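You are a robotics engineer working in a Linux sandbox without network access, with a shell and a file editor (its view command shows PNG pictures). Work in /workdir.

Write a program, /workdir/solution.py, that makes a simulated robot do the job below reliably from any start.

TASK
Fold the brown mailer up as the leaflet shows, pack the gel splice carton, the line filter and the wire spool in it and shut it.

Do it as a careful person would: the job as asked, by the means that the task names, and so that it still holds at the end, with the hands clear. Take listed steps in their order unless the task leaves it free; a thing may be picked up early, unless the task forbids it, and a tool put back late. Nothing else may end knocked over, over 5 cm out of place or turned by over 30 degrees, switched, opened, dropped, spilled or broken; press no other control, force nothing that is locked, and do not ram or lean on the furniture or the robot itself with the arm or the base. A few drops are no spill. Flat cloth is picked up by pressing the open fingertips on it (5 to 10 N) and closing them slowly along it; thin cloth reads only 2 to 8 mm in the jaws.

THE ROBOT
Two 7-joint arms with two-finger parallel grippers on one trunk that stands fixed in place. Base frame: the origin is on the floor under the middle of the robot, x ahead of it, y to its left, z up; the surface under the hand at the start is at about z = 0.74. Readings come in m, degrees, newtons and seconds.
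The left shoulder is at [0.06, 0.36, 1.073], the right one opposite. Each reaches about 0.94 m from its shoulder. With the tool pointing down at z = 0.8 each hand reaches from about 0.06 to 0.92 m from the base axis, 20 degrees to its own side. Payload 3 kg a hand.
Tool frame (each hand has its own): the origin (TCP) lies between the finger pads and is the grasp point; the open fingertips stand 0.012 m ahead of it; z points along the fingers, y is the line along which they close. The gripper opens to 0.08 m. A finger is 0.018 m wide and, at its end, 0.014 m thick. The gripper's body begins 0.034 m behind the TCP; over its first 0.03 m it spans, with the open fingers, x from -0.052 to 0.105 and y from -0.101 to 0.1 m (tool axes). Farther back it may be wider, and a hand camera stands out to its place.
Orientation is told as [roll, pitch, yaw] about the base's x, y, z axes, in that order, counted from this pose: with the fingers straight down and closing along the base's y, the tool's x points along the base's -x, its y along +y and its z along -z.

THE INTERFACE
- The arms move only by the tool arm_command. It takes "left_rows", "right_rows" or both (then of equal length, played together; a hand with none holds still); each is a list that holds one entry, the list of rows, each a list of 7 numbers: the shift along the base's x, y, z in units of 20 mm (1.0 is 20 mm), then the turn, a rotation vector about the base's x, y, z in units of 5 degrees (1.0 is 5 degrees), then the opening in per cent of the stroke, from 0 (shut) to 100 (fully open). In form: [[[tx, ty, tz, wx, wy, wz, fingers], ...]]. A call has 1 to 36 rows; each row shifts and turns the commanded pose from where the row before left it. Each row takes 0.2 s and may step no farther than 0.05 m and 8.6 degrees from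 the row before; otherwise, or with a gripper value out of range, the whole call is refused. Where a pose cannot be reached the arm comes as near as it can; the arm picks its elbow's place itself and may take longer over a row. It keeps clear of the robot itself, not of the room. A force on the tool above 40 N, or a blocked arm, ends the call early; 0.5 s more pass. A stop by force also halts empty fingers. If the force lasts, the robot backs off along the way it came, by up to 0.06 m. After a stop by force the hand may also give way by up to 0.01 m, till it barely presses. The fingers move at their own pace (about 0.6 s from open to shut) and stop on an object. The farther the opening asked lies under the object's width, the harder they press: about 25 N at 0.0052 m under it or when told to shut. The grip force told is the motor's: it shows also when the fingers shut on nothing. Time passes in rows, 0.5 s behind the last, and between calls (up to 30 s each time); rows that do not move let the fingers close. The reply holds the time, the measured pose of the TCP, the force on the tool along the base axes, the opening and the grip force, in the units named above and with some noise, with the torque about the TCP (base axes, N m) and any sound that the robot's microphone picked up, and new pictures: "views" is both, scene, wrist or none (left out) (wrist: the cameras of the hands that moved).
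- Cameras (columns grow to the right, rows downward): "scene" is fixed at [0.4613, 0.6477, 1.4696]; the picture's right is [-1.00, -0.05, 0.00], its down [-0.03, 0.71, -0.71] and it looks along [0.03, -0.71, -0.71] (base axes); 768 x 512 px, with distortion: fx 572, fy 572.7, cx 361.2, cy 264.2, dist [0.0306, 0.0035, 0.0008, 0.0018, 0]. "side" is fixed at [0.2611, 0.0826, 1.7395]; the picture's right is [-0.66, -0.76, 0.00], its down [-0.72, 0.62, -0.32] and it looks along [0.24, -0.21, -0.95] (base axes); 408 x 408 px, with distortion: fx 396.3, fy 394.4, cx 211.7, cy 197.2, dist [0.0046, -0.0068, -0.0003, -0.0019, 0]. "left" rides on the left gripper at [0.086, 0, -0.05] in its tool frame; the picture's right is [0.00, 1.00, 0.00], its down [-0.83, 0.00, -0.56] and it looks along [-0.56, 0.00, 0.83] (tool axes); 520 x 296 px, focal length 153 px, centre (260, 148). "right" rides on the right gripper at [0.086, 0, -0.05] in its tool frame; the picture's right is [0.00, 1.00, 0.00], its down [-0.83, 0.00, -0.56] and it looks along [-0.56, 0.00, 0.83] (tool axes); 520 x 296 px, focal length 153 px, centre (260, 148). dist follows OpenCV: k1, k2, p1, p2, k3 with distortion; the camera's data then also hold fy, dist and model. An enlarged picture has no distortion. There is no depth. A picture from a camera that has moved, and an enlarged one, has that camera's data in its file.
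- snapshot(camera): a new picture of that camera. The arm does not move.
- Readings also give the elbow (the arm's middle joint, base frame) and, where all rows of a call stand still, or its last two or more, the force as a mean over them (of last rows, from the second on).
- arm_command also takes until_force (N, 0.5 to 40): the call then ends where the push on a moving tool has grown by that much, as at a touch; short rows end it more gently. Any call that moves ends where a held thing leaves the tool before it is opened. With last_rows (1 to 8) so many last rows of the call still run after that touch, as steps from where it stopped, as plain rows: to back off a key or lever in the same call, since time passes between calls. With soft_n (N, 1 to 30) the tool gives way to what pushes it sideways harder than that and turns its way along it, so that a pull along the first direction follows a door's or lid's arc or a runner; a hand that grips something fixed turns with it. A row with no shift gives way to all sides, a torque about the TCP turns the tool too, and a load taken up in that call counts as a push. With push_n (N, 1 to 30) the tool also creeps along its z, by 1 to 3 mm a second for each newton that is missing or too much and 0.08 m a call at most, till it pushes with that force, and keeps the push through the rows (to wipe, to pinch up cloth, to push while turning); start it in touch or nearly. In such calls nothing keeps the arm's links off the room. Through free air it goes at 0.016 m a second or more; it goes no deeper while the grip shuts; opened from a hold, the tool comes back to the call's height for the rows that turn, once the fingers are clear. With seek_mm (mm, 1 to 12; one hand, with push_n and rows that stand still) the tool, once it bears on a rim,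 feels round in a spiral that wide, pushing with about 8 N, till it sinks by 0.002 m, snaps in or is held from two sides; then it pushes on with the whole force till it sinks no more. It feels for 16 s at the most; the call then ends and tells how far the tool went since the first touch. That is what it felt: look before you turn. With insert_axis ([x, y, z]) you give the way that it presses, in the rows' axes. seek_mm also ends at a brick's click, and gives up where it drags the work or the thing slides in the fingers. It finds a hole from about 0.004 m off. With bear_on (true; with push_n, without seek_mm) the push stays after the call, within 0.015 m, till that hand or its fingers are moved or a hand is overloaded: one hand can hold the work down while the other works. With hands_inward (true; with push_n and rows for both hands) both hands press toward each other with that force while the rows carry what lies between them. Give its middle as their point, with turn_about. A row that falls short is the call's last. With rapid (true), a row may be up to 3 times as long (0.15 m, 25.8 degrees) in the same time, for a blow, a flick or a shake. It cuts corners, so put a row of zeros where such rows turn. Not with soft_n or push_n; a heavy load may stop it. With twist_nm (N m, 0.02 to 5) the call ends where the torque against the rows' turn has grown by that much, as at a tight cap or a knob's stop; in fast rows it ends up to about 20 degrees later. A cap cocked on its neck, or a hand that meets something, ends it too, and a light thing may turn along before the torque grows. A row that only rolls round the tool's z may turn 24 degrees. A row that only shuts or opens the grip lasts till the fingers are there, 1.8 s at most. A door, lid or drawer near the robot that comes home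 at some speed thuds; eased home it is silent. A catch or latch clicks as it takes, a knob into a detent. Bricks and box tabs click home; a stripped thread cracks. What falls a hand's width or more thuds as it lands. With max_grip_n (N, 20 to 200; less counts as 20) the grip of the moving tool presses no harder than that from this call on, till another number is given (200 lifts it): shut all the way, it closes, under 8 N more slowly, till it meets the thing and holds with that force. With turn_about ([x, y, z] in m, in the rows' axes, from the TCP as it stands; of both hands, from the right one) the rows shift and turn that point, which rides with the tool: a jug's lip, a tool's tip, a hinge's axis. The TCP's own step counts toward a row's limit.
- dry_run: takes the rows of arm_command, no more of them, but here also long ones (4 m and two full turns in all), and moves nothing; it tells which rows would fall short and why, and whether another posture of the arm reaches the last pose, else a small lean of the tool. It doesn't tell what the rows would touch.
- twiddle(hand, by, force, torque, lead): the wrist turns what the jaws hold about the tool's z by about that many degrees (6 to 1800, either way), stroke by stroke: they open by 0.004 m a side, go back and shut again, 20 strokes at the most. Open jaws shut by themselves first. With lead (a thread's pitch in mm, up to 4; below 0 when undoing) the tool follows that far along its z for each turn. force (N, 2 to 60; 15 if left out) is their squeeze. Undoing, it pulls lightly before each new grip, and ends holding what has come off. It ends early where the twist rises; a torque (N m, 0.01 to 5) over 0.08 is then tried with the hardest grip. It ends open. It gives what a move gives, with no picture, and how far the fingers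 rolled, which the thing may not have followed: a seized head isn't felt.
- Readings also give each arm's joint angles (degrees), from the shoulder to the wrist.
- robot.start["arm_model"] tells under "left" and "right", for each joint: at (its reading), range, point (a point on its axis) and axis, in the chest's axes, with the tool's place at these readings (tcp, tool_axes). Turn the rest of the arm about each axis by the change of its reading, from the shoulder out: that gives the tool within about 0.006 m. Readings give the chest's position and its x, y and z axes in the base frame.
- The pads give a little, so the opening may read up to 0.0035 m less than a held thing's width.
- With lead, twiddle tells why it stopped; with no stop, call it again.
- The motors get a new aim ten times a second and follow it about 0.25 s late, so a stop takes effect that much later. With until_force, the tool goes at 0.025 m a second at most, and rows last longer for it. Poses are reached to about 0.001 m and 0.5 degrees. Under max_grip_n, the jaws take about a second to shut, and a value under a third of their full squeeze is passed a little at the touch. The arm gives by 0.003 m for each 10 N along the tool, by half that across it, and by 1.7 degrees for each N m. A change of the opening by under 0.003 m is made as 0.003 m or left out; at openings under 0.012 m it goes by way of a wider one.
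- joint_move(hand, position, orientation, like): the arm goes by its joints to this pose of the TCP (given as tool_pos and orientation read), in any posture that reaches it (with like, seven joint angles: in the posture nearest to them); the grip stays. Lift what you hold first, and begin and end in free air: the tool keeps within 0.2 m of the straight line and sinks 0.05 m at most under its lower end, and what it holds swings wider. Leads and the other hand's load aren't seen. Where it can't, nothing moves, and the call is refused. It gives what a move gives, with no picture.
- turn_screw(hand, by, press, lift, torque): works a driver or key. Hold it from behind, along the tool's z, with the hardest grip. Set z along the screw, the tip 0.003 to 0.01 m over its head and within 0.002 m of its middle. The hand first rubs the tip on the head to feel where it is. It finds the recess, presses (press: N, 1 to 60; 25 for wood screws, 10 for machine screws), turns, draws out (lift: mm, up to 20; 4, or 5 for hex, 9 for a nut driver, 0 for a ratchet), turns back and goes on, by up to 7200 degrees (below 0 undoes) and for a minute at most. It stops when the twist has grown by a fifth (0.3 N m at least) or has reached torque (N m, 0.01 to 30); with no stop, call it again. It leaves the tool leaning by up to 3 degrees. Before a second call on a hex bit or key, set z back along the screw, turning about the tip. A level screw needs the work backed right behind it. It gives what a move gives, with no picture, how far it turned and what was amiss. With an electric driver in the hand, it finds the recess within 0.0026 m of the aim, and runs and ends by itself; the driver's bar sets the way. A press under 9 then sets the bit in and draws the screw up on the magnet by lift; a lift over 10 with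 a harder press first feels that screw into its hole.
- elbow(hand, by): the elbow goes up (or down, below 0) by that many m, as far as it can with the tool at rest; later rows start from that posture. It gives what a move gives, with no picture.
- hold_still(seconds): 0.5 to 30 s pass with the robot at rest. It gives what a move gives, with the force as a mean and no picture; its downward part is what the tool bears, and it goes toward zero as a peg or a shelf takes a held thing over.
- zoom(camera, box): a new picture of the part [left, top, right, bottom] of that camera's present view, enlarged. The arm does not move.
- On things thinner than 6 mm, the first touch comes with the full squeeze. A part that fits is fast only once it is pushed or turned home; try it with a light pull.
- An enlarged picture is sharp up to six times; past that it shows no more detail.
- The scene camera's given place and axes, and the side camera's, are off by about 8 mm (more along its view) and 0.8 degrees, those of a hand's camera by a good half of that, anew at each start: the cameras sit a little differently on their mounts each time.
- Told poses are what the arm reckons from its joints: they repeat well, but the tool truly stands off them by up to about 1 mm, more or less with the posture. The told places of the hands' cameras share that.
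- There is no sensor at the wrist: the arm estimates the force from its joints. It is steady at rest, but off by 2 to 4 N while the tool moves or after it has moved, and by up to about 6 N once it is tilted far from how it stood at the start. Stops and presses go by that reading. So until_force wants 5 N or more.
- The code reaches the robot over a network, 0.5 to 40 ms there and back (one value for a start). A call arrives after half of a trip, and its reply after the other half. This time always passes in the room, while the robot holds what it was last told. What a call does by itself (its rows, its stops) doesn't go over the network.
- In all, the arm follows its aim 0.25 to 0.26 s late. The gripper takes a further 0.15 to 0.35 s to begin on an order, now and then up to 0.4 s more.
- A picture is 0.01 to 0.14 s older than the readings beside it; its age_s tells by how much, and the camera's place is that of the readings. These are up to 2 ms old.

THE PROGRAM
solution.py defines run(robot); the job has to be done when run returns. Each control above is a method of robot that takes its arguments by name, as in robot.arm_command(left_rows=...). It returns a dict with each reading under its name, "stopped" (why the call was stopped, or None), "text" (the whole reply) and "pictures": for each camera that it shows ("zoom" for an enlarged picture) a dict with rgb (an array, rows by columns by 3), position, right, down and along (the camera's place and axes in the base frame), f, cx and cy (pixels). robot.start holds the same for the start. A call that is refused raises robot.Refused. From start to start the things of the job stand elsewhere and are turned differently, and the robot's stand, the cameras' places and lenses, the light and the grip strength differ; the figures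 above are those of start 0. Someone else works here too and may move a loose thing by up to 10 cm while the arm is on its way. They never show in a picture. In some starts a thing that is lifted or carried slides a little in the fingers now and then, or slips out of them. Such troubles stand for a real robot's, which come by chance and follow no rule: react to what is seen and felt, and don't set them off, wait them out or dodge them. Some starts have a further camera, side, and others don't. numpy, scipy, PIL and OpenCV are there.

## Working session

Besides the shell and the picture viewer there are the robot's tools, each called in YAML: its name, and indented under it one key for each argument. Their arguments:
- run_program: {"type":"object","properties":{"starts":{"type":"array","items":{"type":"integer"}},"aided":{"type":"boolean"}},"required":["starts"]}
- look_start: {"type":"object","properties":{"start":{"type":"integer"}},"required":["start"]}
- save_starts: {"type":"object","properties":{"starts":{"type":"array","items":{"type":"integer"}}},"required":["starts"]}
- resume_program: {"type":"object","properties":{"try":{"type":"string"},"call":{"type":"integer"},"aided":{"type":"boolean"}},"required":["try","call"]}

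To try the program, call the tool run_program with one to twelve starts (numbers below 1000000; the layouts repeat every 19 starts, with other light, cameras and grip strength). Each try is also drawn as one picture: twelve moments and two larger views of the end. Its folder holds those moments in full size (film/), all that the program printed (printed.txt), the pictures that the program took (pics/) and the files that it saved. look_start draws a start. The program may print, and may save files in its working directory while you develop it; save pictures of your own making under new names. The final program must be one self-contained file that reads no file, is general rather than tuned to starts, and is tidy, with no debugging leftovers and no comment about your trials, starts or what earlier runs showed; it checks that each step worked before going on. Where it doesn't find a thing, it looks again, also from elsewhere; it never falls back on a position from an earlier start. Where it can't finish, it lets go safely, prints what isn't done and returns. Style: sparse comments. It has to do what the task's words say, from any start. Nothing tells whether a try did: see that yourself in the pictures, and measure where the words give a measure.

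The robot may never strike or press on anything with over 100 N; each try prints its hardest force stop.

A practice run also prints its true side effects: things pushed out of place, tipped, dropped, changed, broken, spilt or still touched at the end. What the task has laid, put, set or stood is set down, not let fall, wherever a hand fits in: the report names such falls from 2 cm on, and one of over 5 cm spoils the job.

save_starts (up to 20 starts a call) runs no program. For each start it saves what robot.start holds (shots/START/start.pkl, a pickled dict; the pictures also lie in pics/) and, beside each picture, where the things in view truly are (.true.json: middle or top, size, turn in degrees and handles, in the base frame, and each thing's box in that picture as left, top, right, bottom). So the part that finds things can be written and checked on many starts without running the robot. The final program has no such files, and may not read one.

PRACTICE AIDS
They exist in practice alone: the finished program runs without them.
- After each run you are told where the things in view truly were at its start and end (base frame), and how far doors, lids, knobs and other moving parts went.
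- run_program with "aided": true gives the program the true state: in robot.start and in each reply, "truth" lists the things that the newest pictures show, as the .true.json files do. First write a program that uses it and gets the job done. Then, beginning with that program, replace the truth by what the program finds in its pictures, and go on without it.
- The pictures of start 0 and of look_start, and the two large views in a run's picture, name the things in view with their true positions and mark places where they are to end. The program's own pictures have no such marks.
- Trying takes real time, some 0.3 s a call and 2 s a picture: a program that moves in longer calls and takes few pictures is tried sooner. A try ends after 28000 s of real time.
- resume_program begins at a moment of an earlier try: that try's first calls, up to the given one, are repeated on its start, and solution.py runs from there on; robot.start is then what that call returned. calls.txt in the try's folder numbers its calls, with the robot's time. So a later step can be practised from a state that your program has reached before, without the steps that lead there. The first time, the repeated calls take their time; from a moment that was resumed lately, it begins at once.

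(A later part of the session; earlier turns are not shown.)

```bash
cd /workdir; ls runs | tail -15; wc -l src/*.py; for s in 0 1 8; do echo == $s; tail -30 runs/062_start$s/log.txt | cut -c1-400; done
```

```text
061_start17
061_start2
061_start3
061_start4
061_start6
062_start0
062_start1
062_start10
062_start13
062_start15
062_start16
062_start18
062_start3
062_start6
062_start8
  263 src/a_core.py
  372 src/b_vision.py
  145 src/c_look.py
  244 src/d_place.py
  310 src/e_fold.py
  126 src/f_job.py
 1460 total
== 0
table (-332, 412) 285.7 (5+101j) 154.29708603407755
## 14 find the mailer and the parts -> 0 t23
16 spot gel splice carton [518.2 -304. ] 0.94 [1.2 2. ]
27 spot gel splice carton [554.3 -337.5] 0.96 [-1.7 -1.5]
park gel splice carton [305.3 230.8] [339. 266.7]
30 seen [-19.5 166. ] -28.2 a0.98 m9 err [0.8 -0.1] 0.2
33 spot line filter [482.7 -231. ] 0.79 [-1.3 -0. ]
44 spot line filter [656.2 -265.9] 0.82 [-0.8 0.1]
park line filter [232.1 195.7] [268. 369.]
47 seen [-19.6 166.3] -28.1 a0.98 m9 err [0.5 0.1] 0.2
push left (-163+322j) (7+106j) 2
56 seen [ 6.4 107.6] 3.5 a0.99 m21 err [0.9 0.3] 0.8
push right (202+185j) (5+102j) 0
65 seen [ 2. 101.2] -0.2 a0.99 m51 err [-0.5 -0.1] 0.1
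   ! 70 row 5 (left hand): the force on the tool changed by as much as 
   ! 72 right hand out of reach, approached as far as the arm can: row 5 (row 5: the arm would meet the robot's body; short by 0.007 m and 2.0 degrees)
PRINT raise the front wall: a pose is out of reach ['front:1342', 'raise_front_wall:1078', 'go:178', 'move:171']
80 seen [-0.4 101.9] -0.2 a0.98 m24 err [-3. 0.6] 0.1
   ! 85 row 4 (left hand): the force on the tool changed by as much as 
   ! 87 right hand out of reach, approached as far as the arm can: row 5 (row 5: the arm would meet the robot's body; short by 0.007 m and 2.0 degrees)
PRINT raise the front wall: a pose is out of reach ['front:1342', 'raise_front_wall:1078', 'go:178', 'move:171']
95 seen [ 1.5 102. ] -0.1 a0.98 m45 err [-1. -0.3] 0.2
   ! 100 row 4 (left hand): the force on the tool changed by as much as 
   ! 102 right hand out of reach, approached as far as the arm can: row 5 (row 5: the arm would meet the robot's body; short by 0.006 m and 2.0 degrees)
PRINT raise the front wall: a pose is out of reach ['front:1342', 'raise_front_wall:1078', 'go:178', 'move:171']
110 seen [ 1. 103.2] -0.3 a0.98 m24 err [-1.6 0.9] 0.1
   ! 115 row 5 (left hand): the force on the tool changed by as much as 
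   ! 117 right hand out of reach, approached as far as the arm can: row 5 (row 5: the arm would meet the robot's body; short by 0.006 m and 2.0 degrees)
PRINT raise the front wall: a pose is out of reach ['front:1342', 'raise_front_wall:1078', 'go:178', 'move:171']
TROUBLE 123 Trouble('failed: raise the front wall') []
== 1
13 spot line filter [570.7 -213.2] 0.87 [-2.3 -1.2]
13 spot wire spool [489.9 293.8] 0.95 [-0.1 -0.2]
table (-332, 404) 234.9 (1+101j) 170.0
## 14 find the mailer and the parts -> 0 t24
16 spot gel splice carton [441.2 -267.4] 0.99 [-2.8 -0.4]
23 spot gel splice carton [481.2 -321.2] 0.99 [-3.8 -0.2]
25 spot gel splice carton [481.2 -321.2] 0.98 [-3.8 -0.2]
36 spot gel splice carton [515.3 -348.5] 0.98 [-2.7 -0.5]
park gel splice carton [320.7 246.9] [348. 281.]
39 seen [-25.3 127.5] -11.0 a0.98 m62 err [0.1 -0.5] -0.1
push left (-209+231j) (-12+106j) 0
47 seen [-13.4 106. ] 0.8 a0.98 m76 err [-0.2 -1.1] -0.3
push left (-169+186j) (4+103j) 1
55 seen [ 1.7 103.1] 0.0 a0.97 m56 err [-0.1 -1. ] -0.1
   ! 59 row 5 (left hand): the force on the tool changed by as much as 
   ! 61 right hand out of reach, approached as far as the arm can: row 5 (row 5: the arm would meet the robot's body; short by 0.006 m and 2.0 degrees)
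PRINT raise the front wall: a pose is out of reach ['front:1342', 'raise_front_wall:1078', 'go:178', 'move:171']
69 seen [ 2.3 102.8] 0.1 a0.97 m99 err [0.6 -1.3] 0.0
   ! 74 row 5 (left hand): the force on the tool changed by as much as 
   ! 76 right hand out of reach, approached as far as the arm can: row 5 (row 5: the arm would meet the robot's body; short by 0.006 m and 2.0 degrees)
PRINT raise the front wall: a pose is out of reach ['front:1342', 'raise_front_wall:1078', 'go:178', 'move:171']
84 seen [ 2.9 102.9] 0.2 a0.97 m68 err [0.1 -1.2] 0.0
   ! 89 row 6 (left hand): the force on the tool changed by as much as 
   ! 91 right hand out of reach, approached as far as the arm can: row 5 (row 5: the arm would meet the robot's body; short by 0.007 m and 2.0 degrees)
PRINT raise the front wall: a pose is out of reach ['front:1342', 'raise_front_wall:1078', 'go:178', 'move:171']
99 seen [ 2.6 103.3] 0.1 a0.97 m92 err [-0.2 -1.8] -0.0
   ! 104 row 5 (left hand): the force on the tool changed by as much as 
   ! 106 right hand out of reach, approached as far as the arm can: row 5 (row 5: the arm would meet the robot's body; short by 0.007 m and 2.0 degrees)
PRINT raise the front wall: a pose is out of reach ['front:1342', 'raise_front_wall:1078', 'go:178', 'move:171']
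TROUBLE 112 Trouble('failed: raise the front wall') []
== 8
.215 l[-86 -3 35] w9.4/9 F[-9 -4 27] r[68 63 157] w2.7/30 F[2 1 19] box [-1 -2 1] 0.6 t0 front=89 back=87 lid=-2 LT=90 LI=90
.217 l[-86 -3 35] w9.4/8 F[-5 0 11] r[69 63 157] w2.7/30 F[2 1 19] box [0 -2 1] 0.6 t0 front=89 back=87 lid=-2 LT=90 LI=90
.219 l[-85 -3 36] w13.7/0 F[-5 -1 10] r[69 63 157] w2.7/30 F[0 2 18] box [0 -2 1] 0.6 t0 front=89 back=87 lid=-2 LT=90 LI=89
.221 l[-84 -3 36] w13.7/0 F[-9 -4 29] r[69 63 157] w2.7/30 F[1 2 17] box [0 -2 1] 0.6 t0 front=89 back=87 lid=-2 LT=92 LI=88
232 seen [-26.7 93.8] 2.9 a0.98 m49 err [0.5 -0.5] -0.3 front=90 back=88/89 lid=0/-1 RW=5/6
## 233 lock the left side -> 6 t403
236 spot gel splice carton [642.8 -212.1] 0.98 [-1.2 0.9]
250 seen [-29.9 94.1] 2.9 a1.00 m310 err [-2.7 -0.1] -0.2 front=89/89 back=88 lid=-0/-1 RW=6/6 g[27 1 11]0
## 251 pack the gel splice carton -> 7 t432
253 spot line filter [361.7 -242.9] 0.79 [0.7 1.1]
267 seen [-30. 94.] 2.9 a0.99 m866 err [-2.7 -0.1] -0.3 front=90/89 back=89 lid=-1/-1 RW=6/6 g[27 1 11]0 l[-23 1 12]0
## 268 pack the line filter -> 8 t460
joint_move 269 right [107.4, -28.6, -65.0, 135.0, -29.9, 61.3, -29.2] [21.7, -11.8, 16.0, 136.3, 3.7, 55.0, -54.5]
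273 spot wire spool [724.4 239.1] 1.01 [0.4 2.1]
287 seen [-27. 93.8] 3.0 a0.99 m657 err [0.3 -0.5] -0.2 front=90 back=88/89 lid=0/-1 RW=6/6 g[24 1 11]0 l[-26 2 12]0 w[19 -6 28]78
## 288 pack the wire spool -> 9 t496
290 seen [-26.9 93.8] 2.9 a1.00 m666 err [0.3 -0.5] -0.2 front=90 back=88/89 lid=0/-1 RW=6/6 g[24 1 11]0 l[-26 2 12]0 w[19 -6 28]78
309 seen [-29.7 94.8] 2.8 a1.00 m449 err [-2.5 -0.3] -0.4 front=90/89 back=90 lid=-1/-1 RW=95/93 g[27 1 11]0 l[-24 1 12]0 w[22 -7 28]78
## 310 fold in the right wing -> 10 t538
312 seen [-29.7 94.9] 2.7 a0.99 m433 err [-2.4 -0.2] -0.4 front=90/89 back=90 lid=-1/-1 RW=93/93 g[26 1 11]0 l[-24 1 12]0 w[22 -7 28]78
   ! 324 right hand out of reach, approached as far as the arm can: row 15 (row 15: joint 5, 7 at its end (1 is at the shoulder); short by 0.005 m and 6.0 degrees)
PRINT fold in the left wing: a pose is out of reach ['wing:1394', 'fold_wings_and_tuck:1289', 'go:178', 'move:171']
joint_move 331 right [116.1, 83.2, -109.9, 152.7, 69.2, 92.8, -83.1] [-25.7, -32.9, 41.1, 158.4, 27.4, 50.8, -52.2]
334 seen [11.6 100. ] 2.0 a0.74 m4902 err [-3.1 -0.3] -0.2 front=90/90 back=91 lid=0/1 RW=92/93 g[28 -1 11]0 l[-25 -1 12]0 w[23 -8 28]78
PRINT fold in the left wing: the tuck flap is not in the fingers ['wing:1394', 'fold_wings_and_tuck:1280', 'pinch:1054']
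342 seen [-12.7 99.5] 4.1 a0.85 m1883 err [-3.4 0.5] -0.1 front=90 back=91 lid=1/1 RW=91/93 g[28 0 11]0 l[-25 -1 12]0 w[24 -8 28]78
PRINT fold in the left wing: the tuck flap is not in the fingers ['wing:1394', 'fold_wings_and_tuck:1280', 'pinch:1054']
350 seen [-37.8 98.9] 5.9 a0.86 m1987 err [-3.5 -0. ] -0.2 front=90 back=91 lid=1/2 RW=90/93 g[28 0 11]0 l[-25 0 12]0 w[25 -8 28]78
PRINT fold in the left wing: the tuck flap is not in the fingers ['wing:1394', 'fold_wings_and_tuck:1280', 'pinch:1054']
TROUBLE 356 Trouble('failed: fold in the left wing') []
```

```bash
cd /workdir; cat src/a_core.py src/e_fold.py
```

```text
"""Folds the brown mailer, packs the three parts and shuts it.

Lengths are mm and angles degrees. The mailer's frame has its origin on the table under the
middle of the base, y toward the lid, x to the right and z up.
"""
from collections import namedtuple
from contextlib import suppress

import cv2
import numpy as np
from scipy.optimize import least_squares
from scipy.spatial.transform import Rotation

X, Y, Z = np.eye(3)
DOWN = np.diag([-1.0, 1.0, -1.0])
HANDS = ('left', 'right')
SIDE = {'left': -1, 'right': 1}
OTHER = {'left': 'right', 'right': 'left'}
TABLE = 740.0

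Pose = namedtuple('Pose', 'p R gap', defaults=(None, None, None))
STILL = Pose()


class Trouble(Exception):
    """A step did not work."""


def sin(a):
    return np.sin(np.radians(a))


def cos(a):
    return np.cos(np.radians(a))


def unit(v):
    return np.asarray(v, float) / np.linalg.norm(v)


def turn(rotvec):
    return Rotation.from_rotvec(np.radians(rotvec)).as_matrix()


def rotvec(R):
    return Rotation.from_matrix(R).as_rotvec(degrees=True)


def wrap(a, period=360):
    return (a + period / 2) % period - period / 2


def steps(a, b, step):
    """Values from a (left out) to b, at most step apart."""
    return np.linspace(a, b, max(1, int(np.ceil(abs(b - a) / step))) + 1)[1:]


def blend(a, b, angle):
    return a * cos(angle) + b * sin(angle)


class Frame:
    """A frame on the table; a mirrored one lets the left hand do what is written for the right."""

    def __init__(self, origin, axes):
        self.origin, self.axes = np.asarray(origin, float), axes

    @classmethod
    def on_table(cls, x, y, yaw):
        return cls((x, y, TABLE), turn(yaw * Z))

    @property
    def yaw(self):
        return np.degrees(np.arctan2(self.axes[1, 0], self.axes[0, 0]))

    def side(self, hand):
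        return Frame(self.origin, self.axes * [SIDE[hand], 1, 1])

    def turned(self, pivot, by):
        R = turn(by)
        return Frame(self.point(pivot - R @ pivot), self.axes @ R)

    def point(self, p):
        return self.origin + np.asarray(p, float) @ self.axes.T

    def local(self, p):
        return (np.asarray(p, float) - self.origin) @ self.axes

    def pose(self, tcp, up, camera, gap=None):
        """up points from the fingertips to the wrist, camera toward the hand camera's side."""
        z = -unit(self.axes @ up)
        x = self.axes @ camera
        x = unit(x - z * (x @ z))
        return Pose(self.point(tcp), np.c_[x, np.cross(z, x), z], gap)

    def tips(self, at, up, camera, gap=None):
        return self.pose(np.asarray(at, float) + 12 * unit(up), up, camera, gap)


def backed(pose, by, gap=None):
    """The pose drawn back along the fingers."""
    return Pose(pose.p - by * pose.R[:, 2], pose.R, pose.gap if gap is None else gap)


def shifted(pose, by, gap=None):
    return Pose(pose.p + by, pose.R, pose.gap if gap is None else gap)


class Arms:
    MID_YAW = {'left': -63, 'right': 55}
    SHOULDER = {'left': np.array([60, 360, 1073]), 'right': np.array([60, -360, 1073])}

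    def __init__(self, robot):
        self.robot, self.last = robot, robot.start
        self.aim = {h: self.measured(h)._replace(gap=min(80, self.width(h))) for h in HANDS}
        self.clicks = 0
        self.unsure = set()

    def measured(self, hand):
        R = Rotation.from_euler('xyz', self.last[hand + '_orientation'], degrees=True).as_matrix()
        return Pose(1000 * np.array(self.last[hand + '_tool_pos']), R @ DOWN)

    def width(self, hand):
        return 1000 * self.last[hand + '_width']

    def force(self, hand):
        return np.array(self.last[hand + '_contact_force'])

    def holds(self, hand):
        return self.width(hand) > self.aim[hand].gap + 1.5

    def note(self, reply):
        self.last = reply
        self.clicks += 'click' in reply['text']

    def resync(self, hand):
        """After a stop or a press the aim is where the tool stands, less the arm's give."""
        p, R, _ = self.measured(hand)
        f, z = self.force(hand), R[:, 2]
        self.aim[hand] = Pose(p - 0.15 * (f + z * (z @ f)), R, self.aim[hand].gap)
        self.unsure.add(hand)

    def plan(self, paths, step, swing):
        """Rows that take each hand through its poses, the hands keeping time with each other."""
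        aim = dict(self.aim)
        rows = {h: [] for h in paths}
        for i in range(max(map(len, paths.values()))):
            legs = {}
            for h, path in paths.items():
                goal = path[i] if i < len(path) else STILL
                goal = Pose(*(old if new is None else new for old, new in zip(aim[h], goal)))
                legs[h] = goal.p - aim[h].p, rotvec(goal.R @ aim[h].R.T), np.clip(goal.gap / 0.8, 0, 100)
                aim[h] = goal
            size = max(max(np.linalg.norm(d) / step, np.linalg.norm(r) / swing) for d, r, _ in legs.values())
            n = max(1, int(np.ceil(size - 1e-6)))
            for h, (d, r, gap) in legs.items():
                rows[h] += [[float(v) for v in (*d / n / 20, *r / n / 5, gap)]] * n
        return rows, aim

    def move(self, paths, step=40, swing=8, **options):
        """Plays the paths; tells whether they ran to their end."""
        rows, self.aim = self.plan(paths, step, swing)
        count = len(rows[next(iter(rows))])
        for i in range(0, count, 36):
            self.note(self.robot.arm_command(**{h + '_rows': [r[i:i + 36]] for h, r in rows.items()}, **options))
            short, stopped = 'out of reach' in self.last['text'], self.last['stopped']
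            if short or stopped or 'push_n' in options:
                for h in rows:
                    self.resync(h)
                if short:
                    raise Trouble('a pose is out of reach')
                if stopped and ('limit' in stopped or 'block' in stopped):
                    raise Trouble('a hand ran into something')
                return not stopped
        return True

    def go(self, hand, *path, **options):
        return self.move({hand: path}, **options)

    def insist(self, hand, *path, **options):
        """Like go, for moves in which the fingers may lose touch with what they squeeze."""
        for _ in range(6):
            if self.go(hand, *path, **options):
                return
            if 'held thing' not in self.last['stopped']:
                break
        raise Trouble('the %s hand is held up' % hand)

    def grip(self, hand, gap):
        self.go(hand, Pose(gap=gap), STILL, STILL)

    def press(self, hand, force):
        """Lowers the hand onto what lies just under it and keeps bearing on that."""
        if self.go(hand, shifted(self.aim[hand], -14 * Z), step=1.5, until_force=6):
            raise Trouble('nothing was felt under the %s hand' % hand)
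        self.lean_on(hand, force)

    def lean_on(self, hand, force, rows=8, gap=None):
        """Pushes straight down, and goes on doing so till the hand is moved."""
        self.insist(hand, *[Pose(gap=gap)] * rows, push_n=force, bear_on=True, insert_axis=[0, 0, -1])

    def bear_down(self, hand, force):
        for _ in range(8):
            missing = force - self.force(hand)[2]
            if missing < 2:
                break
            self.go(hand, shifted(self.aim[hand], -min(2, 0.2 * missing) * Z), STILL, STILL)

    def wait(self, seconds):
        self.note(self.robot.hold_still(seconds=seconds))

    def yaw_and_lean(self, hand, R):
        up = -R[:, 2]
        axis = np.cross(Z, up)
        lean = axis / max(np.linalg.norm(axis), 1e-9) * np.degrees(np.arccos(np.clip(up[2], -1, 1)))
        flat = turn(-lean) @ R @ DOWN
        yaw = np.degrees(np.arctan2(flat[1, 0], flat[0, 0]))
        return self.MID_YAW[hand] + wrap(yaw - self.MID_YAW[hand]), lean

    def reach(self, hand, pose):
        return np.linalg.norm(pose.p - 207 * pose.R[:, 2] - self.SHOULDER[hand], axis=-1)

    def strained(self, hand, pose, room=0):
        """Whether the wrist would lie too near to the shoulder, or too far from it."""
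        return abs(self.reach(hand, pose) - 552) > 230 - room

    def eased(self, hand, pose):
        away = unit(np.cross(Z, pose.p - self.SHOULDER[hand])) * np.sign(552 - self.reach(hand, pose))
        for _ in range(20):
            if self.strained(hand, pose, 6):
                pose = pose._replace(R=turn(2 * away) @ pose.R)
        return pose

    def arc(self, hand, start, goal):
        """A straight way along which the wrist turns the way round that its joints allow."""
        (a, u), (b, v) = self.yaw_and_lean(hand, start.R), self.yaw_and_lean(hand, goal.R)
        shares = steps(0, 1, 1 / max(1, abs(b - a) / 23, np.linalg.norm(v - u) / 23, np.linalg.norm(goal.p - start.p) / 140))
        return [self.eased(hand, Pose(start.p + t * (goal.p - start.p), turn(u + t * (v - u)) @ turn((a + t * (b - a)) * Z) @ DOWN, goal.gap))
                for t in shares]

    def unwind(self, hand, pose):
        """Goes to the pose by the joints, in a posture like the first."""
        angles = Rotation.from_matrix(pose.R @ DOWN).as_euler('xyz', degrees=True)
        like = [*self.robot.start[hand + '_joint angles'][:6], self.last[hand + '_joint angles'][6]]
        with suppress(self.robot.Refused):
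            self.note(self.robot.joint_move(hand=hand, position=(pose.p / 1000).tolist(), orientation=angles.tolist(), like=like))
            self.unsure.add(hand)

    def travel(self, goals):
        """Moves through free air; goals holds a list of poses for each hand."""
        for h in goals:
            wound = np.abs(self.last[h + '_joint angles'])[[0, 2, 4]].max() > 100
            if wound and self.aim[h].p[2] > TABLE + 235:
                self.unwind(h, self.aim[h])
        unsure = self.unsure & set(goals)
        if unsure:
            self.wait(0.5)
            self.aim.update({h: self.measured(h)._replace(gap=self.aim[h].gap) for h in unsure})
            self.unsure -= unsure
        paths = {}
        for h, poses in goals.items():
            paths[h] = [q for a, b in zip([self.aim[h], *poses], poses) for q in self.arc(h, a, b)]
        self.move(paths, step=48, swing=8.4)


def front_wall(angle):
    """Directions up along the front wall and toward its inner face."""
    return blend(-Y, Z, angle), blend(Z, Y, angle)


FRONT_HINGE = np.array([0, -51.5, 1.5])
BACK_HINGE = np.array([0, 51.5, 1.5])
SIDE_HINGE = np.array([88.3, 0, 1.5])
LID_HINGE = np.array([0, 53.0, 68.4])


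class Folder(Placer):
    """The single moves of the job."""
    keeper = None  # the hand that keeps the lid upright till a side is locked

    def withdraw(self, hand, by):
        """Draws the hand back along its fingers and takes it to its own side."""
        out, rest = backed(self.arms.aim[hand], by), self.rest(hand)
        self.arms.go(hand, out, step=25)
        self.arms.travel({hand: [Pose((out.p + rest.p) / 2 * [1, 1, 0] + rest.p * Z, out.R), rest]})

    def pinch(self, hand, grasp, what):
        arms = self.arms
        arms.travel({hand: [shifted(backed(grasp, 50), 60 * Z), backed(grasp, 50)]})
        arms.go(hand, grasp, step=15)
        arms.grip(hand, 0)
        if not 1.5 < arms.width(hand) < 5:
            raise Trouble('the %s is not in the fingers' % what)

    def let_go(self, hand, gap):
        self.arms.grip(hand, gap)
        self.withdraw(hand, 50)

    def raise_front_wall(self):
        """One hand pins the base; the other scoops the overhanging wall up and bends it well over."""
        arms, box = self.arms, self.box
        hold = box.tips((-45, 22, 11), blend(Z, Y, 26), Y, 24)

        def finger(y, z, lean=30):
            up, camera = blend(Z, -Y, lean), blend(-Y, -Z, lean)
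            return box.tips(np.array([55, y, z]) + 9 * camera, up, camera, 0)

        def behind(angle):
            along, inward = front_wall(angle)
            return finger(*(FRONT_HINGE + 57 * along - 1.5 * inward)[1:])

        self.use('left')
        arms.travel({'left': [shifted(hold, 120 * box.axes[:, 0] * -1 + 150 * Z), shifted(hold, 60 * Z)]})
        arms.travel({'right': [finger(-140, 100, 15)]})
        arms.move({'left': [hold], 'right': [finger(-132, 20, 15)]}, step=15)
        arms.press('left', 26)
        arms.go('right', finger(-126, -19), finger(-109, -19), step=8, swing=4)
        arms.go('right', finger(-109, -2), behind(20), step=4)
        arms.go('right', *[behind(a) for a in steps(20, 130, 8)], *[behind(a) for a in steps(130, 148, 2)])
        arms.wait(10)
        arms.go('right', *[behind(a) for a in steps(148, 70, 8)])
        arms.go('left', backed(arms.aim['left'], 40), step=15)
        self.withdraw('right', 40)
        self.withdraw('left', 60)

    def on_front_wall(self, box, hand, angle, lean=30, gap=None):
        along, _ = front_wall(angle)
        return box.side(hand).pose(FRONT_HINGE + 50 * X + 58 * along, blend(along, X, lean), X, gap)

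    def take_front_wall(self, hand, lean=30):
        self.pinch(hand, self.on_front_wall(self.box, hand, self.folds['front'], lean, 36), 'front wall')

    def slide_to_work(self, hand, lean=30):
        frame = self.table.frame
        work = Frame(frame.point((self.goal.real, self.depth, 0)), frame.axes)
        self.arms.go(hand, self.on_front_wall(work, hand, self.folds['front'], lean), step=6, swing=2)
        self.box = work

    def tilted(self, hand, angle, pivot=88.3):
        """The mailer's frame with that hand's side lifted."""
        s = SIDE[hand]
        return self.box.turned(np.array([-s * pivot, 0, 0]), -s * angle * Y)

    def fold_back_ear(self, hand):
        """The holder tilts the blank so that a finger gets under the ear."""
        arms, box, holder = self.arms, self.box.side(hand), OTHER[hand]
        pivot = 88 if self.done(holder + ' back ear') else 127

        def hold(tilt):
            return self.on_front_wall(self.tilted(hand, tilt, pivot), holder, 88)

        def finger(x, z, lean, tilt=0):
            up, camera = blend(Z, X, lean), blend(X, -Z, lean)
            return box.tips(box.local(self.tilted(hand, tilt, pivot).side(hand).point((x, 86, z))) + 9 * camera, up, camera, 0)

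        def behind(angle, reach, lean, tilt=0):
            return finger(85 + reach * cos(angle) + 1.5 * sin(angle), 1.5 + reach * sin(angle) - 1.5 * cos(angle), lean, tilt)

        arms.travel({hand: [finger(150, 130, 20)]})
        arms.go(holder, hold(0), *[hold(t) for t in steps(0, 11, 3)], step=6, swing=3)
        arms.go(hand, finger(146, 20, 20, 11), finger(146, -16, 20, 11), finger(133, -16, 20, 11), step=12)
        lift = [finger(128, -8, 20, 9), finger(125, 0, 20, 7), behind(12, 39, 20, 5), behind(24, 37, 20, 2), behind(36, 36, 20)]
        arms.move({hand: lift, holder: [hold(t) for t in (9, 7, 5, 2, 0)]}, step=5)
        arms.go(hand, *[behind(a, 36, max(0, 20 - (a - 36) / 4)) for a in steps(36, 154, 8)])
        arms.wait(5)
        arms.go(hand, *[behind(a, 36, 0) for a in steps(154, 70, 12)])
        arms.go(hand, backed(arms.aim[hand], 60))

    def fold_front_ear(self, hand):
        arms, wall = self.arms, 83
        along, inward = front_wall(wall)

        def behind(angle, r=42):
            ear, face = blend(X, inward, angle), blend(-inward, X, angle)
            clear = 1.5 + 9 * abs(face @ X) + 14 * abs(face @ inward)
            return self.box.side(hand).tips(FRONT_HINGE + 85 * X + r * along + 32 * ear + clear * face, along, X, 0)

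        arms.go(OTHER[hand], self.on_front_wall(self.box, OTHER[hand], wall), step=4)
        arms.travel({hand: [behind(-20, 110)]})
        arms.go(hand, behind(-20), step=20)
        arms.go(hand, *[behind(a) for a in steps(-20, 162, 10)])
        arms.wait(5)
        arms.go(hand, *[behind(a) for a in steps(162, 70, 14)], behind(70, 110))

    def on_lid_corner(self, box, hand, wall, lid, gap=None):
        along = blend(Y, Z, wall + lid)
        corner = BACK_HINGE + 66.9 * blend(Y, Z, wall) + 89 * along + 72 * X
        return box.side(hand).pose(corner, blend(along, X, 55), X, gap)

    def raise_back_wall(self):
        """The right hand tilts the blank by its front wall; the left takes the lid's corner and stands it up."""
        arms = self.arms

        def front(tilt):
            return self.on_front_wall(self.tilted('left', tilt), 'right', 86, lean=0)

        def lid(tilt, wall, gap=None):
            return self.on_lid_corner(self.tilted('left', tilt), 'left', wall, -max(4 * wall / 89, wall - 76), gap)

        grasp = lid(35, 0, 80)
        arms.travel({'left': [shifted(backed(grasp, 50), 60 * Z)]})
        arms.go('right', *[front(t) for t in steps(0, 35, 4)], step=8, swing=4)
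        arms.go('left', backed(grasp, 50), step=25)
        arms.go('left', grasp, step=15)
        way = [(35 * (1 - t), 46 * t) for t in steps(0, 1, 0.1)] + [(0, w) for w in steps(46, 99, 4)]
        arms.grip('left', 0)
        if arms.holds('left'):
            arms.move({'right': [front(t) for t, _ in way], 'left': [lid(*state) for state in way]}, step=12, swing=5)
        if not arms.holds('left'):
            self.let_go('left', 80)
            arms.go('right', front(0), step=4, swing=3)
            raise Trouble('the lid is not in the fingers')
        self.keeper = 'left'
        arms.lean_on('left', 24)
        self.let_go('right', 36)

    def take_lid_corner(self, hand):
        self.pinch(hand, self.on_lid_corner(self.box, hand, self.folds['back'], self.folds.get('lid', 0), 50), 'lid')

    def roll_side(self, hand):
        """Rolls the side over the ears while the other hand holds the lid's corner."""
        arms, box, holder = self.arms, self.box.side(hand), OTHER[hand]
        held, clicks = arms.aim[holder], arms.clicks

        def hold(tilt):
            lifted = self.tilted(hand, tilt)
            return Pose(lifted.point(self.box.local(held.p)), lifted.axes @ self.box.axes.T @ held.R)

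        def tips(x, z, roll, gap=0):
            return box.tips((x, -5, z), blend(Z, X, roll), -Y, gap)

        def astride(outer, inner, roll, reach, gap=None):
            """One finger bears on the inner wall, reach from its hinge; the angles are from the table."""
            hinge = SIDE_HINGE + 66.9 * blend(X, Z, outer) + 6.9 * blend(X, Z, (outer + inner) / 2)
            across, face = blend(X, -Z, roll), blend(X, Z, inner - 90)
            pad = hinge + reach * blend(X, Z, inner) + 1.5 * face + 14 * across * (across @ face > 0)
            if gap is None:
                outside = blend(X, Z, outer - 90)
                top = SIDE_HINGE + 68.4 * blend(X, Z, outer) + 1.5 * outside
                gap = max((outside @ (top - pad)) / (outside @ across), (top - pad) @ across)
            return tips(*(pad + gap / 2 * across)[::2], roll, gap)

        arms.travel({hand: [tips(262, 110, 20)]})
        if self.folds.get(hand + ' outer', 0) > 9:
            arms.go(hand, tips(258, 10, 20), step=20)
            arms.go(hand, tips(232, 10, 20), tips(228, 24, 22), tips(222, 40, 24), step=6)
        else:
            arms.go(holder, hold(3), hold(6), step=5, swing=2)
            arms.go(hand, tips(258, 14, 20), step=20)
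            arms.go(hand, tips(238, 14, 20), step=8)
            arms.move({hand: [tips(232, 26, 22), tips(226, 38, 24)], holder: [hold(3), hold(0)]}, step=5)
            arms.lean_on(holder, 18)
        arms.go(hand, tips(210, 60, 26), astride(25, 75, 30, 54, 0), step=12)
        for state in ((45, 100, 40, 54, 40), (53, 120, 45, 54, 70), (60, 140, 52, 54), (70, 160, 50, 52), (80, 178, 44, 50),
                      (86, 195, 35, 48), (88, 212, 26, 46), (90, 228, 14, 43), (90, 236, -2, 41), (90, 242, -18, 40),
                      (90, 256, -18, 35), (90, 270, -18, 31), (90, 270, -9, 31)):
            arms.insist(hand, astride(*state), STILL, STILL, step=10, swing=4, until_force=18)
        self.seat(hand, tips(84.5, 38, 0), clicks)
        self.keeper = None
        self.let_go(holder, 50)
        arms.grip(hand, 32)
        arms.go(hand, tips(84.5, 100, 0, 32), step=20)
        self.withdraw(hand, 20)

    def seat(self, hand, clamp, clicks):
        """A light squeeze on the rolled side brings its tab over the slot; the gripper's body presses it home."""
        arms = self.arms
        for _ in range(3):
            if self.keeper and arms.clicks == clicks:
                # The base creeps forward under the leaning lid, which lifts the back ear into the way.
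                arms.insist(hand, clamp._replace(gap=0), *[STILL] * 4, step=10)
                clamp = shifted(clamp, 6 * self.box.axes[:, 1])
                arms.insist(hand, clamp._replace(gap=0), step=2)
            arms.insist(hand, clamp._replace(gap=7.5), *[STILL] * 5, step=10)
            for gap in (7.5, 5):
                for force, rows, opening in ((18, 8, gap), (28, 6, gap), (12, 3, gap), (12, 5, 14)):
                    arms.lean_on(hand, force, rows, opening)
                if arms.clicks > clicks:
                    return arms.lean_on(hand, 28)
            arms.insist(hand, clamp._replace(gap=14), step=5)
        raise Trouble('the %s tab does not click' % hand)

    def put_in(self, part, hold, x, floor):
        """Carries the held part low to the mailer's side, lifts it over the wall and lowers it as far as the hand fits."""
        arms, box, hand = self.arms, self.box, hold.hand
        aside, level = SIDE[hand] * 280, max(-20, box.local(arms.aim[hand].p)[1])
        y = min(-6, -hold.p @ hold.R[:, 0])

        def tips(x, y, z):
            return box.tips((x, y, z), Z, -Y)

        arms.go(hand, shifted(arms.aim[hand], 12 * Z), shifted(arms.aim[hand], 28 * Z), step=12)
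        for way in ([tips(aside, level, 36), tips(aside, -20, 36)], [tips(aside * 0.8, -20, 90), tips(x, -20, 90)]):
            if arms.holds(hand):
                arms.travel({hand: way})
        if arms.holds(hand):
            arms.go(hand, tips(x, y, 90), step=10)
            if not arms.go(hand, tips(x, y, 52), step=5, until_force=10):
                arms.go(hand, tips(x, -20, 90), step=10)
                arms.travel({hand: [tips(aside * 0.8, -20, 90), tips(aside, -20, 36)]})
                raise Trouble('the %s does not go in' % part.name)
            arms.go(hand, tips(x, y, max(25.5, floor + 8.5)), step=4, until_force=8)
            arms.grip(hand, part.width + 7)
            arms.go(hand, tips(x, y, 60), tips(x, -20, 95), step=20)
        self.over(hand, self.rest(hand))

    def on_tuck(self, hand, lid=0, tuck=0, gap=None):
        along = blend(Z, -Y, lid + tuck)
        at = LID_HINGE + 99.6 * blend(Z, -Y, lid) + 42 * along + 60 * X
        return self.box.side(hand).pose(at, blend(along, X, 80 if self.done(hand + ' wing') else 65), X, gap)

    def fold_wings_and_tuck(self, hand):
        """The other hand holds the lid by the tuck flap, and bends that along with the second wing."""
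        arms, holder, tuck = self.arms, OTHER[hand], self.folds.get('tuck', 0)

        def pad(x, ahead, gap=44):
            return self.box.side(hand).tips(LID_HINGE + [x, gap / 2 - ahead, 55], blend(Z, X, 72), X, gap)

        self.pinch(holder, self.on_tuck(holder, -1, tuck, 50), 'tuck flap')
        arms.bear_down(holder, 8)
        arms.travel({hand: [shifted(pad(170, -30), 60 * Z), pad(170, -30)]})
        arms.go(hand, pad(122, -28), step=20)
        arms.go(hand, *[pad(80 + 44 * cos(a), 44 * sin(a) - 12) for a in steps(0, 90, 10)], step=10)
        arms.go(hand, pad(64, 30, 38), pad(52, 26, 30), step=8)
        arms.go(hand, pad(50, 18, 21), STILL, pad(50, 11.5, 14), STILL, STILL)
        arms.wait(5)
        if self.done(holder + ' wing'):
            arms.go(holder, *[self.on_tuck(holder, 0, t) for t in steps(tuck, 88, 6)])
            arms.wait(3)
            arms.go(holder, *[self.on_tuck(holder, 0, t) for t in steps(88, 55, 6)])
        arms.go(hand, pad(52, 26, 34), STILL, pad(80, 32), pad(130, 32), step=12)
        self.withdraw(hand, 20)
        self.let_go(holder, 50)

    def steady(self, hand):
        at = self.box.side(hand).tips((90.5, -12, 76), blend(Z, X, 42), X, 50)
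        self.arms.travel({hand: [shifted(at, 50 * Z + 30 * SIDE[hand] * self.box.axes[:, 0])]})
        self.arms.go(hand, at, step=15)
        self.arms.go(hand, shifted(at, -14 * Z), step=1.5, until_force=6)
        self.arms.bear_down(hand, 18)

    def shut_lid(self, hand):
        arms, box, hinge = self.arms, self.box.side(hand), LID_HINGE - 1.5 * Y

        def astride(lid, tuck, gap=58):
            """The front fingertip bears on the tuck flap, the rear one on the lid."""
            along = blend(Z, -Y, lid)
            front = hinge + 99.6 * along + 38 * blend(Z, -Y, lid + tuck) + 1.5 * blend(Y, Z, lid + tuck)
            root = hinge + 1.5 * blend(Y, Z, lid) - front
            rear = front + root - along * (root @ along + np.sqrt(gap ** 2 - root @ root + (root @ along) ** 2))
            return box.tips((front + rear) / 2, np.cross(X, rear - front), X, gap)

        def on_lid(lid, lean, gap=78):
            touch = hinge + 46 * blend(Z, -Y, lid) + 1.5 * blend(Y, Z, lid)
            return box.tips(touch - gap / 2 * blend(Y, -Z, lean), blend(Z, Y, lean), X, gap)

        self.steady(OTHER[hand])
        stands = self.folds.get('lid', 0)
        states = ((0, 46), (10, 55), (20, 65), (30, 75), (38, 85), (43, 98), (46, 110), (53, 111), (60, 111), (64, 109))
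        tucking = [astride(max(lid, stands), tuck) for lid, tuck in states if stands < 64]
        pressing = [on_lid(*state) for state in ((67, 6, 70), (73, 10), (80, 12), (87, 12))]
        first = backed((tucking + pressing)[0], 40)
        arms.travel({hand: [shifted(first, 40 * Z), first]})
        if tucking:
            arms.go(hand, *tucking, step=5, swing=3)
        for pose in pressing:
            arms.insist(hand, pose, step=6, swing=4)
        arms.go(hand, shifted(arms.aim[hand], -12 * Z), step=1.5, until_force=8)
        arms.bear_down(hand, 12)
        arms.wait(10)
        arms.go(hand, backed(arms.aim[hand], 80), step=10)
        self.withdraw(hand, 10)
        self.withdraw(OTHER[hand], 40)
```

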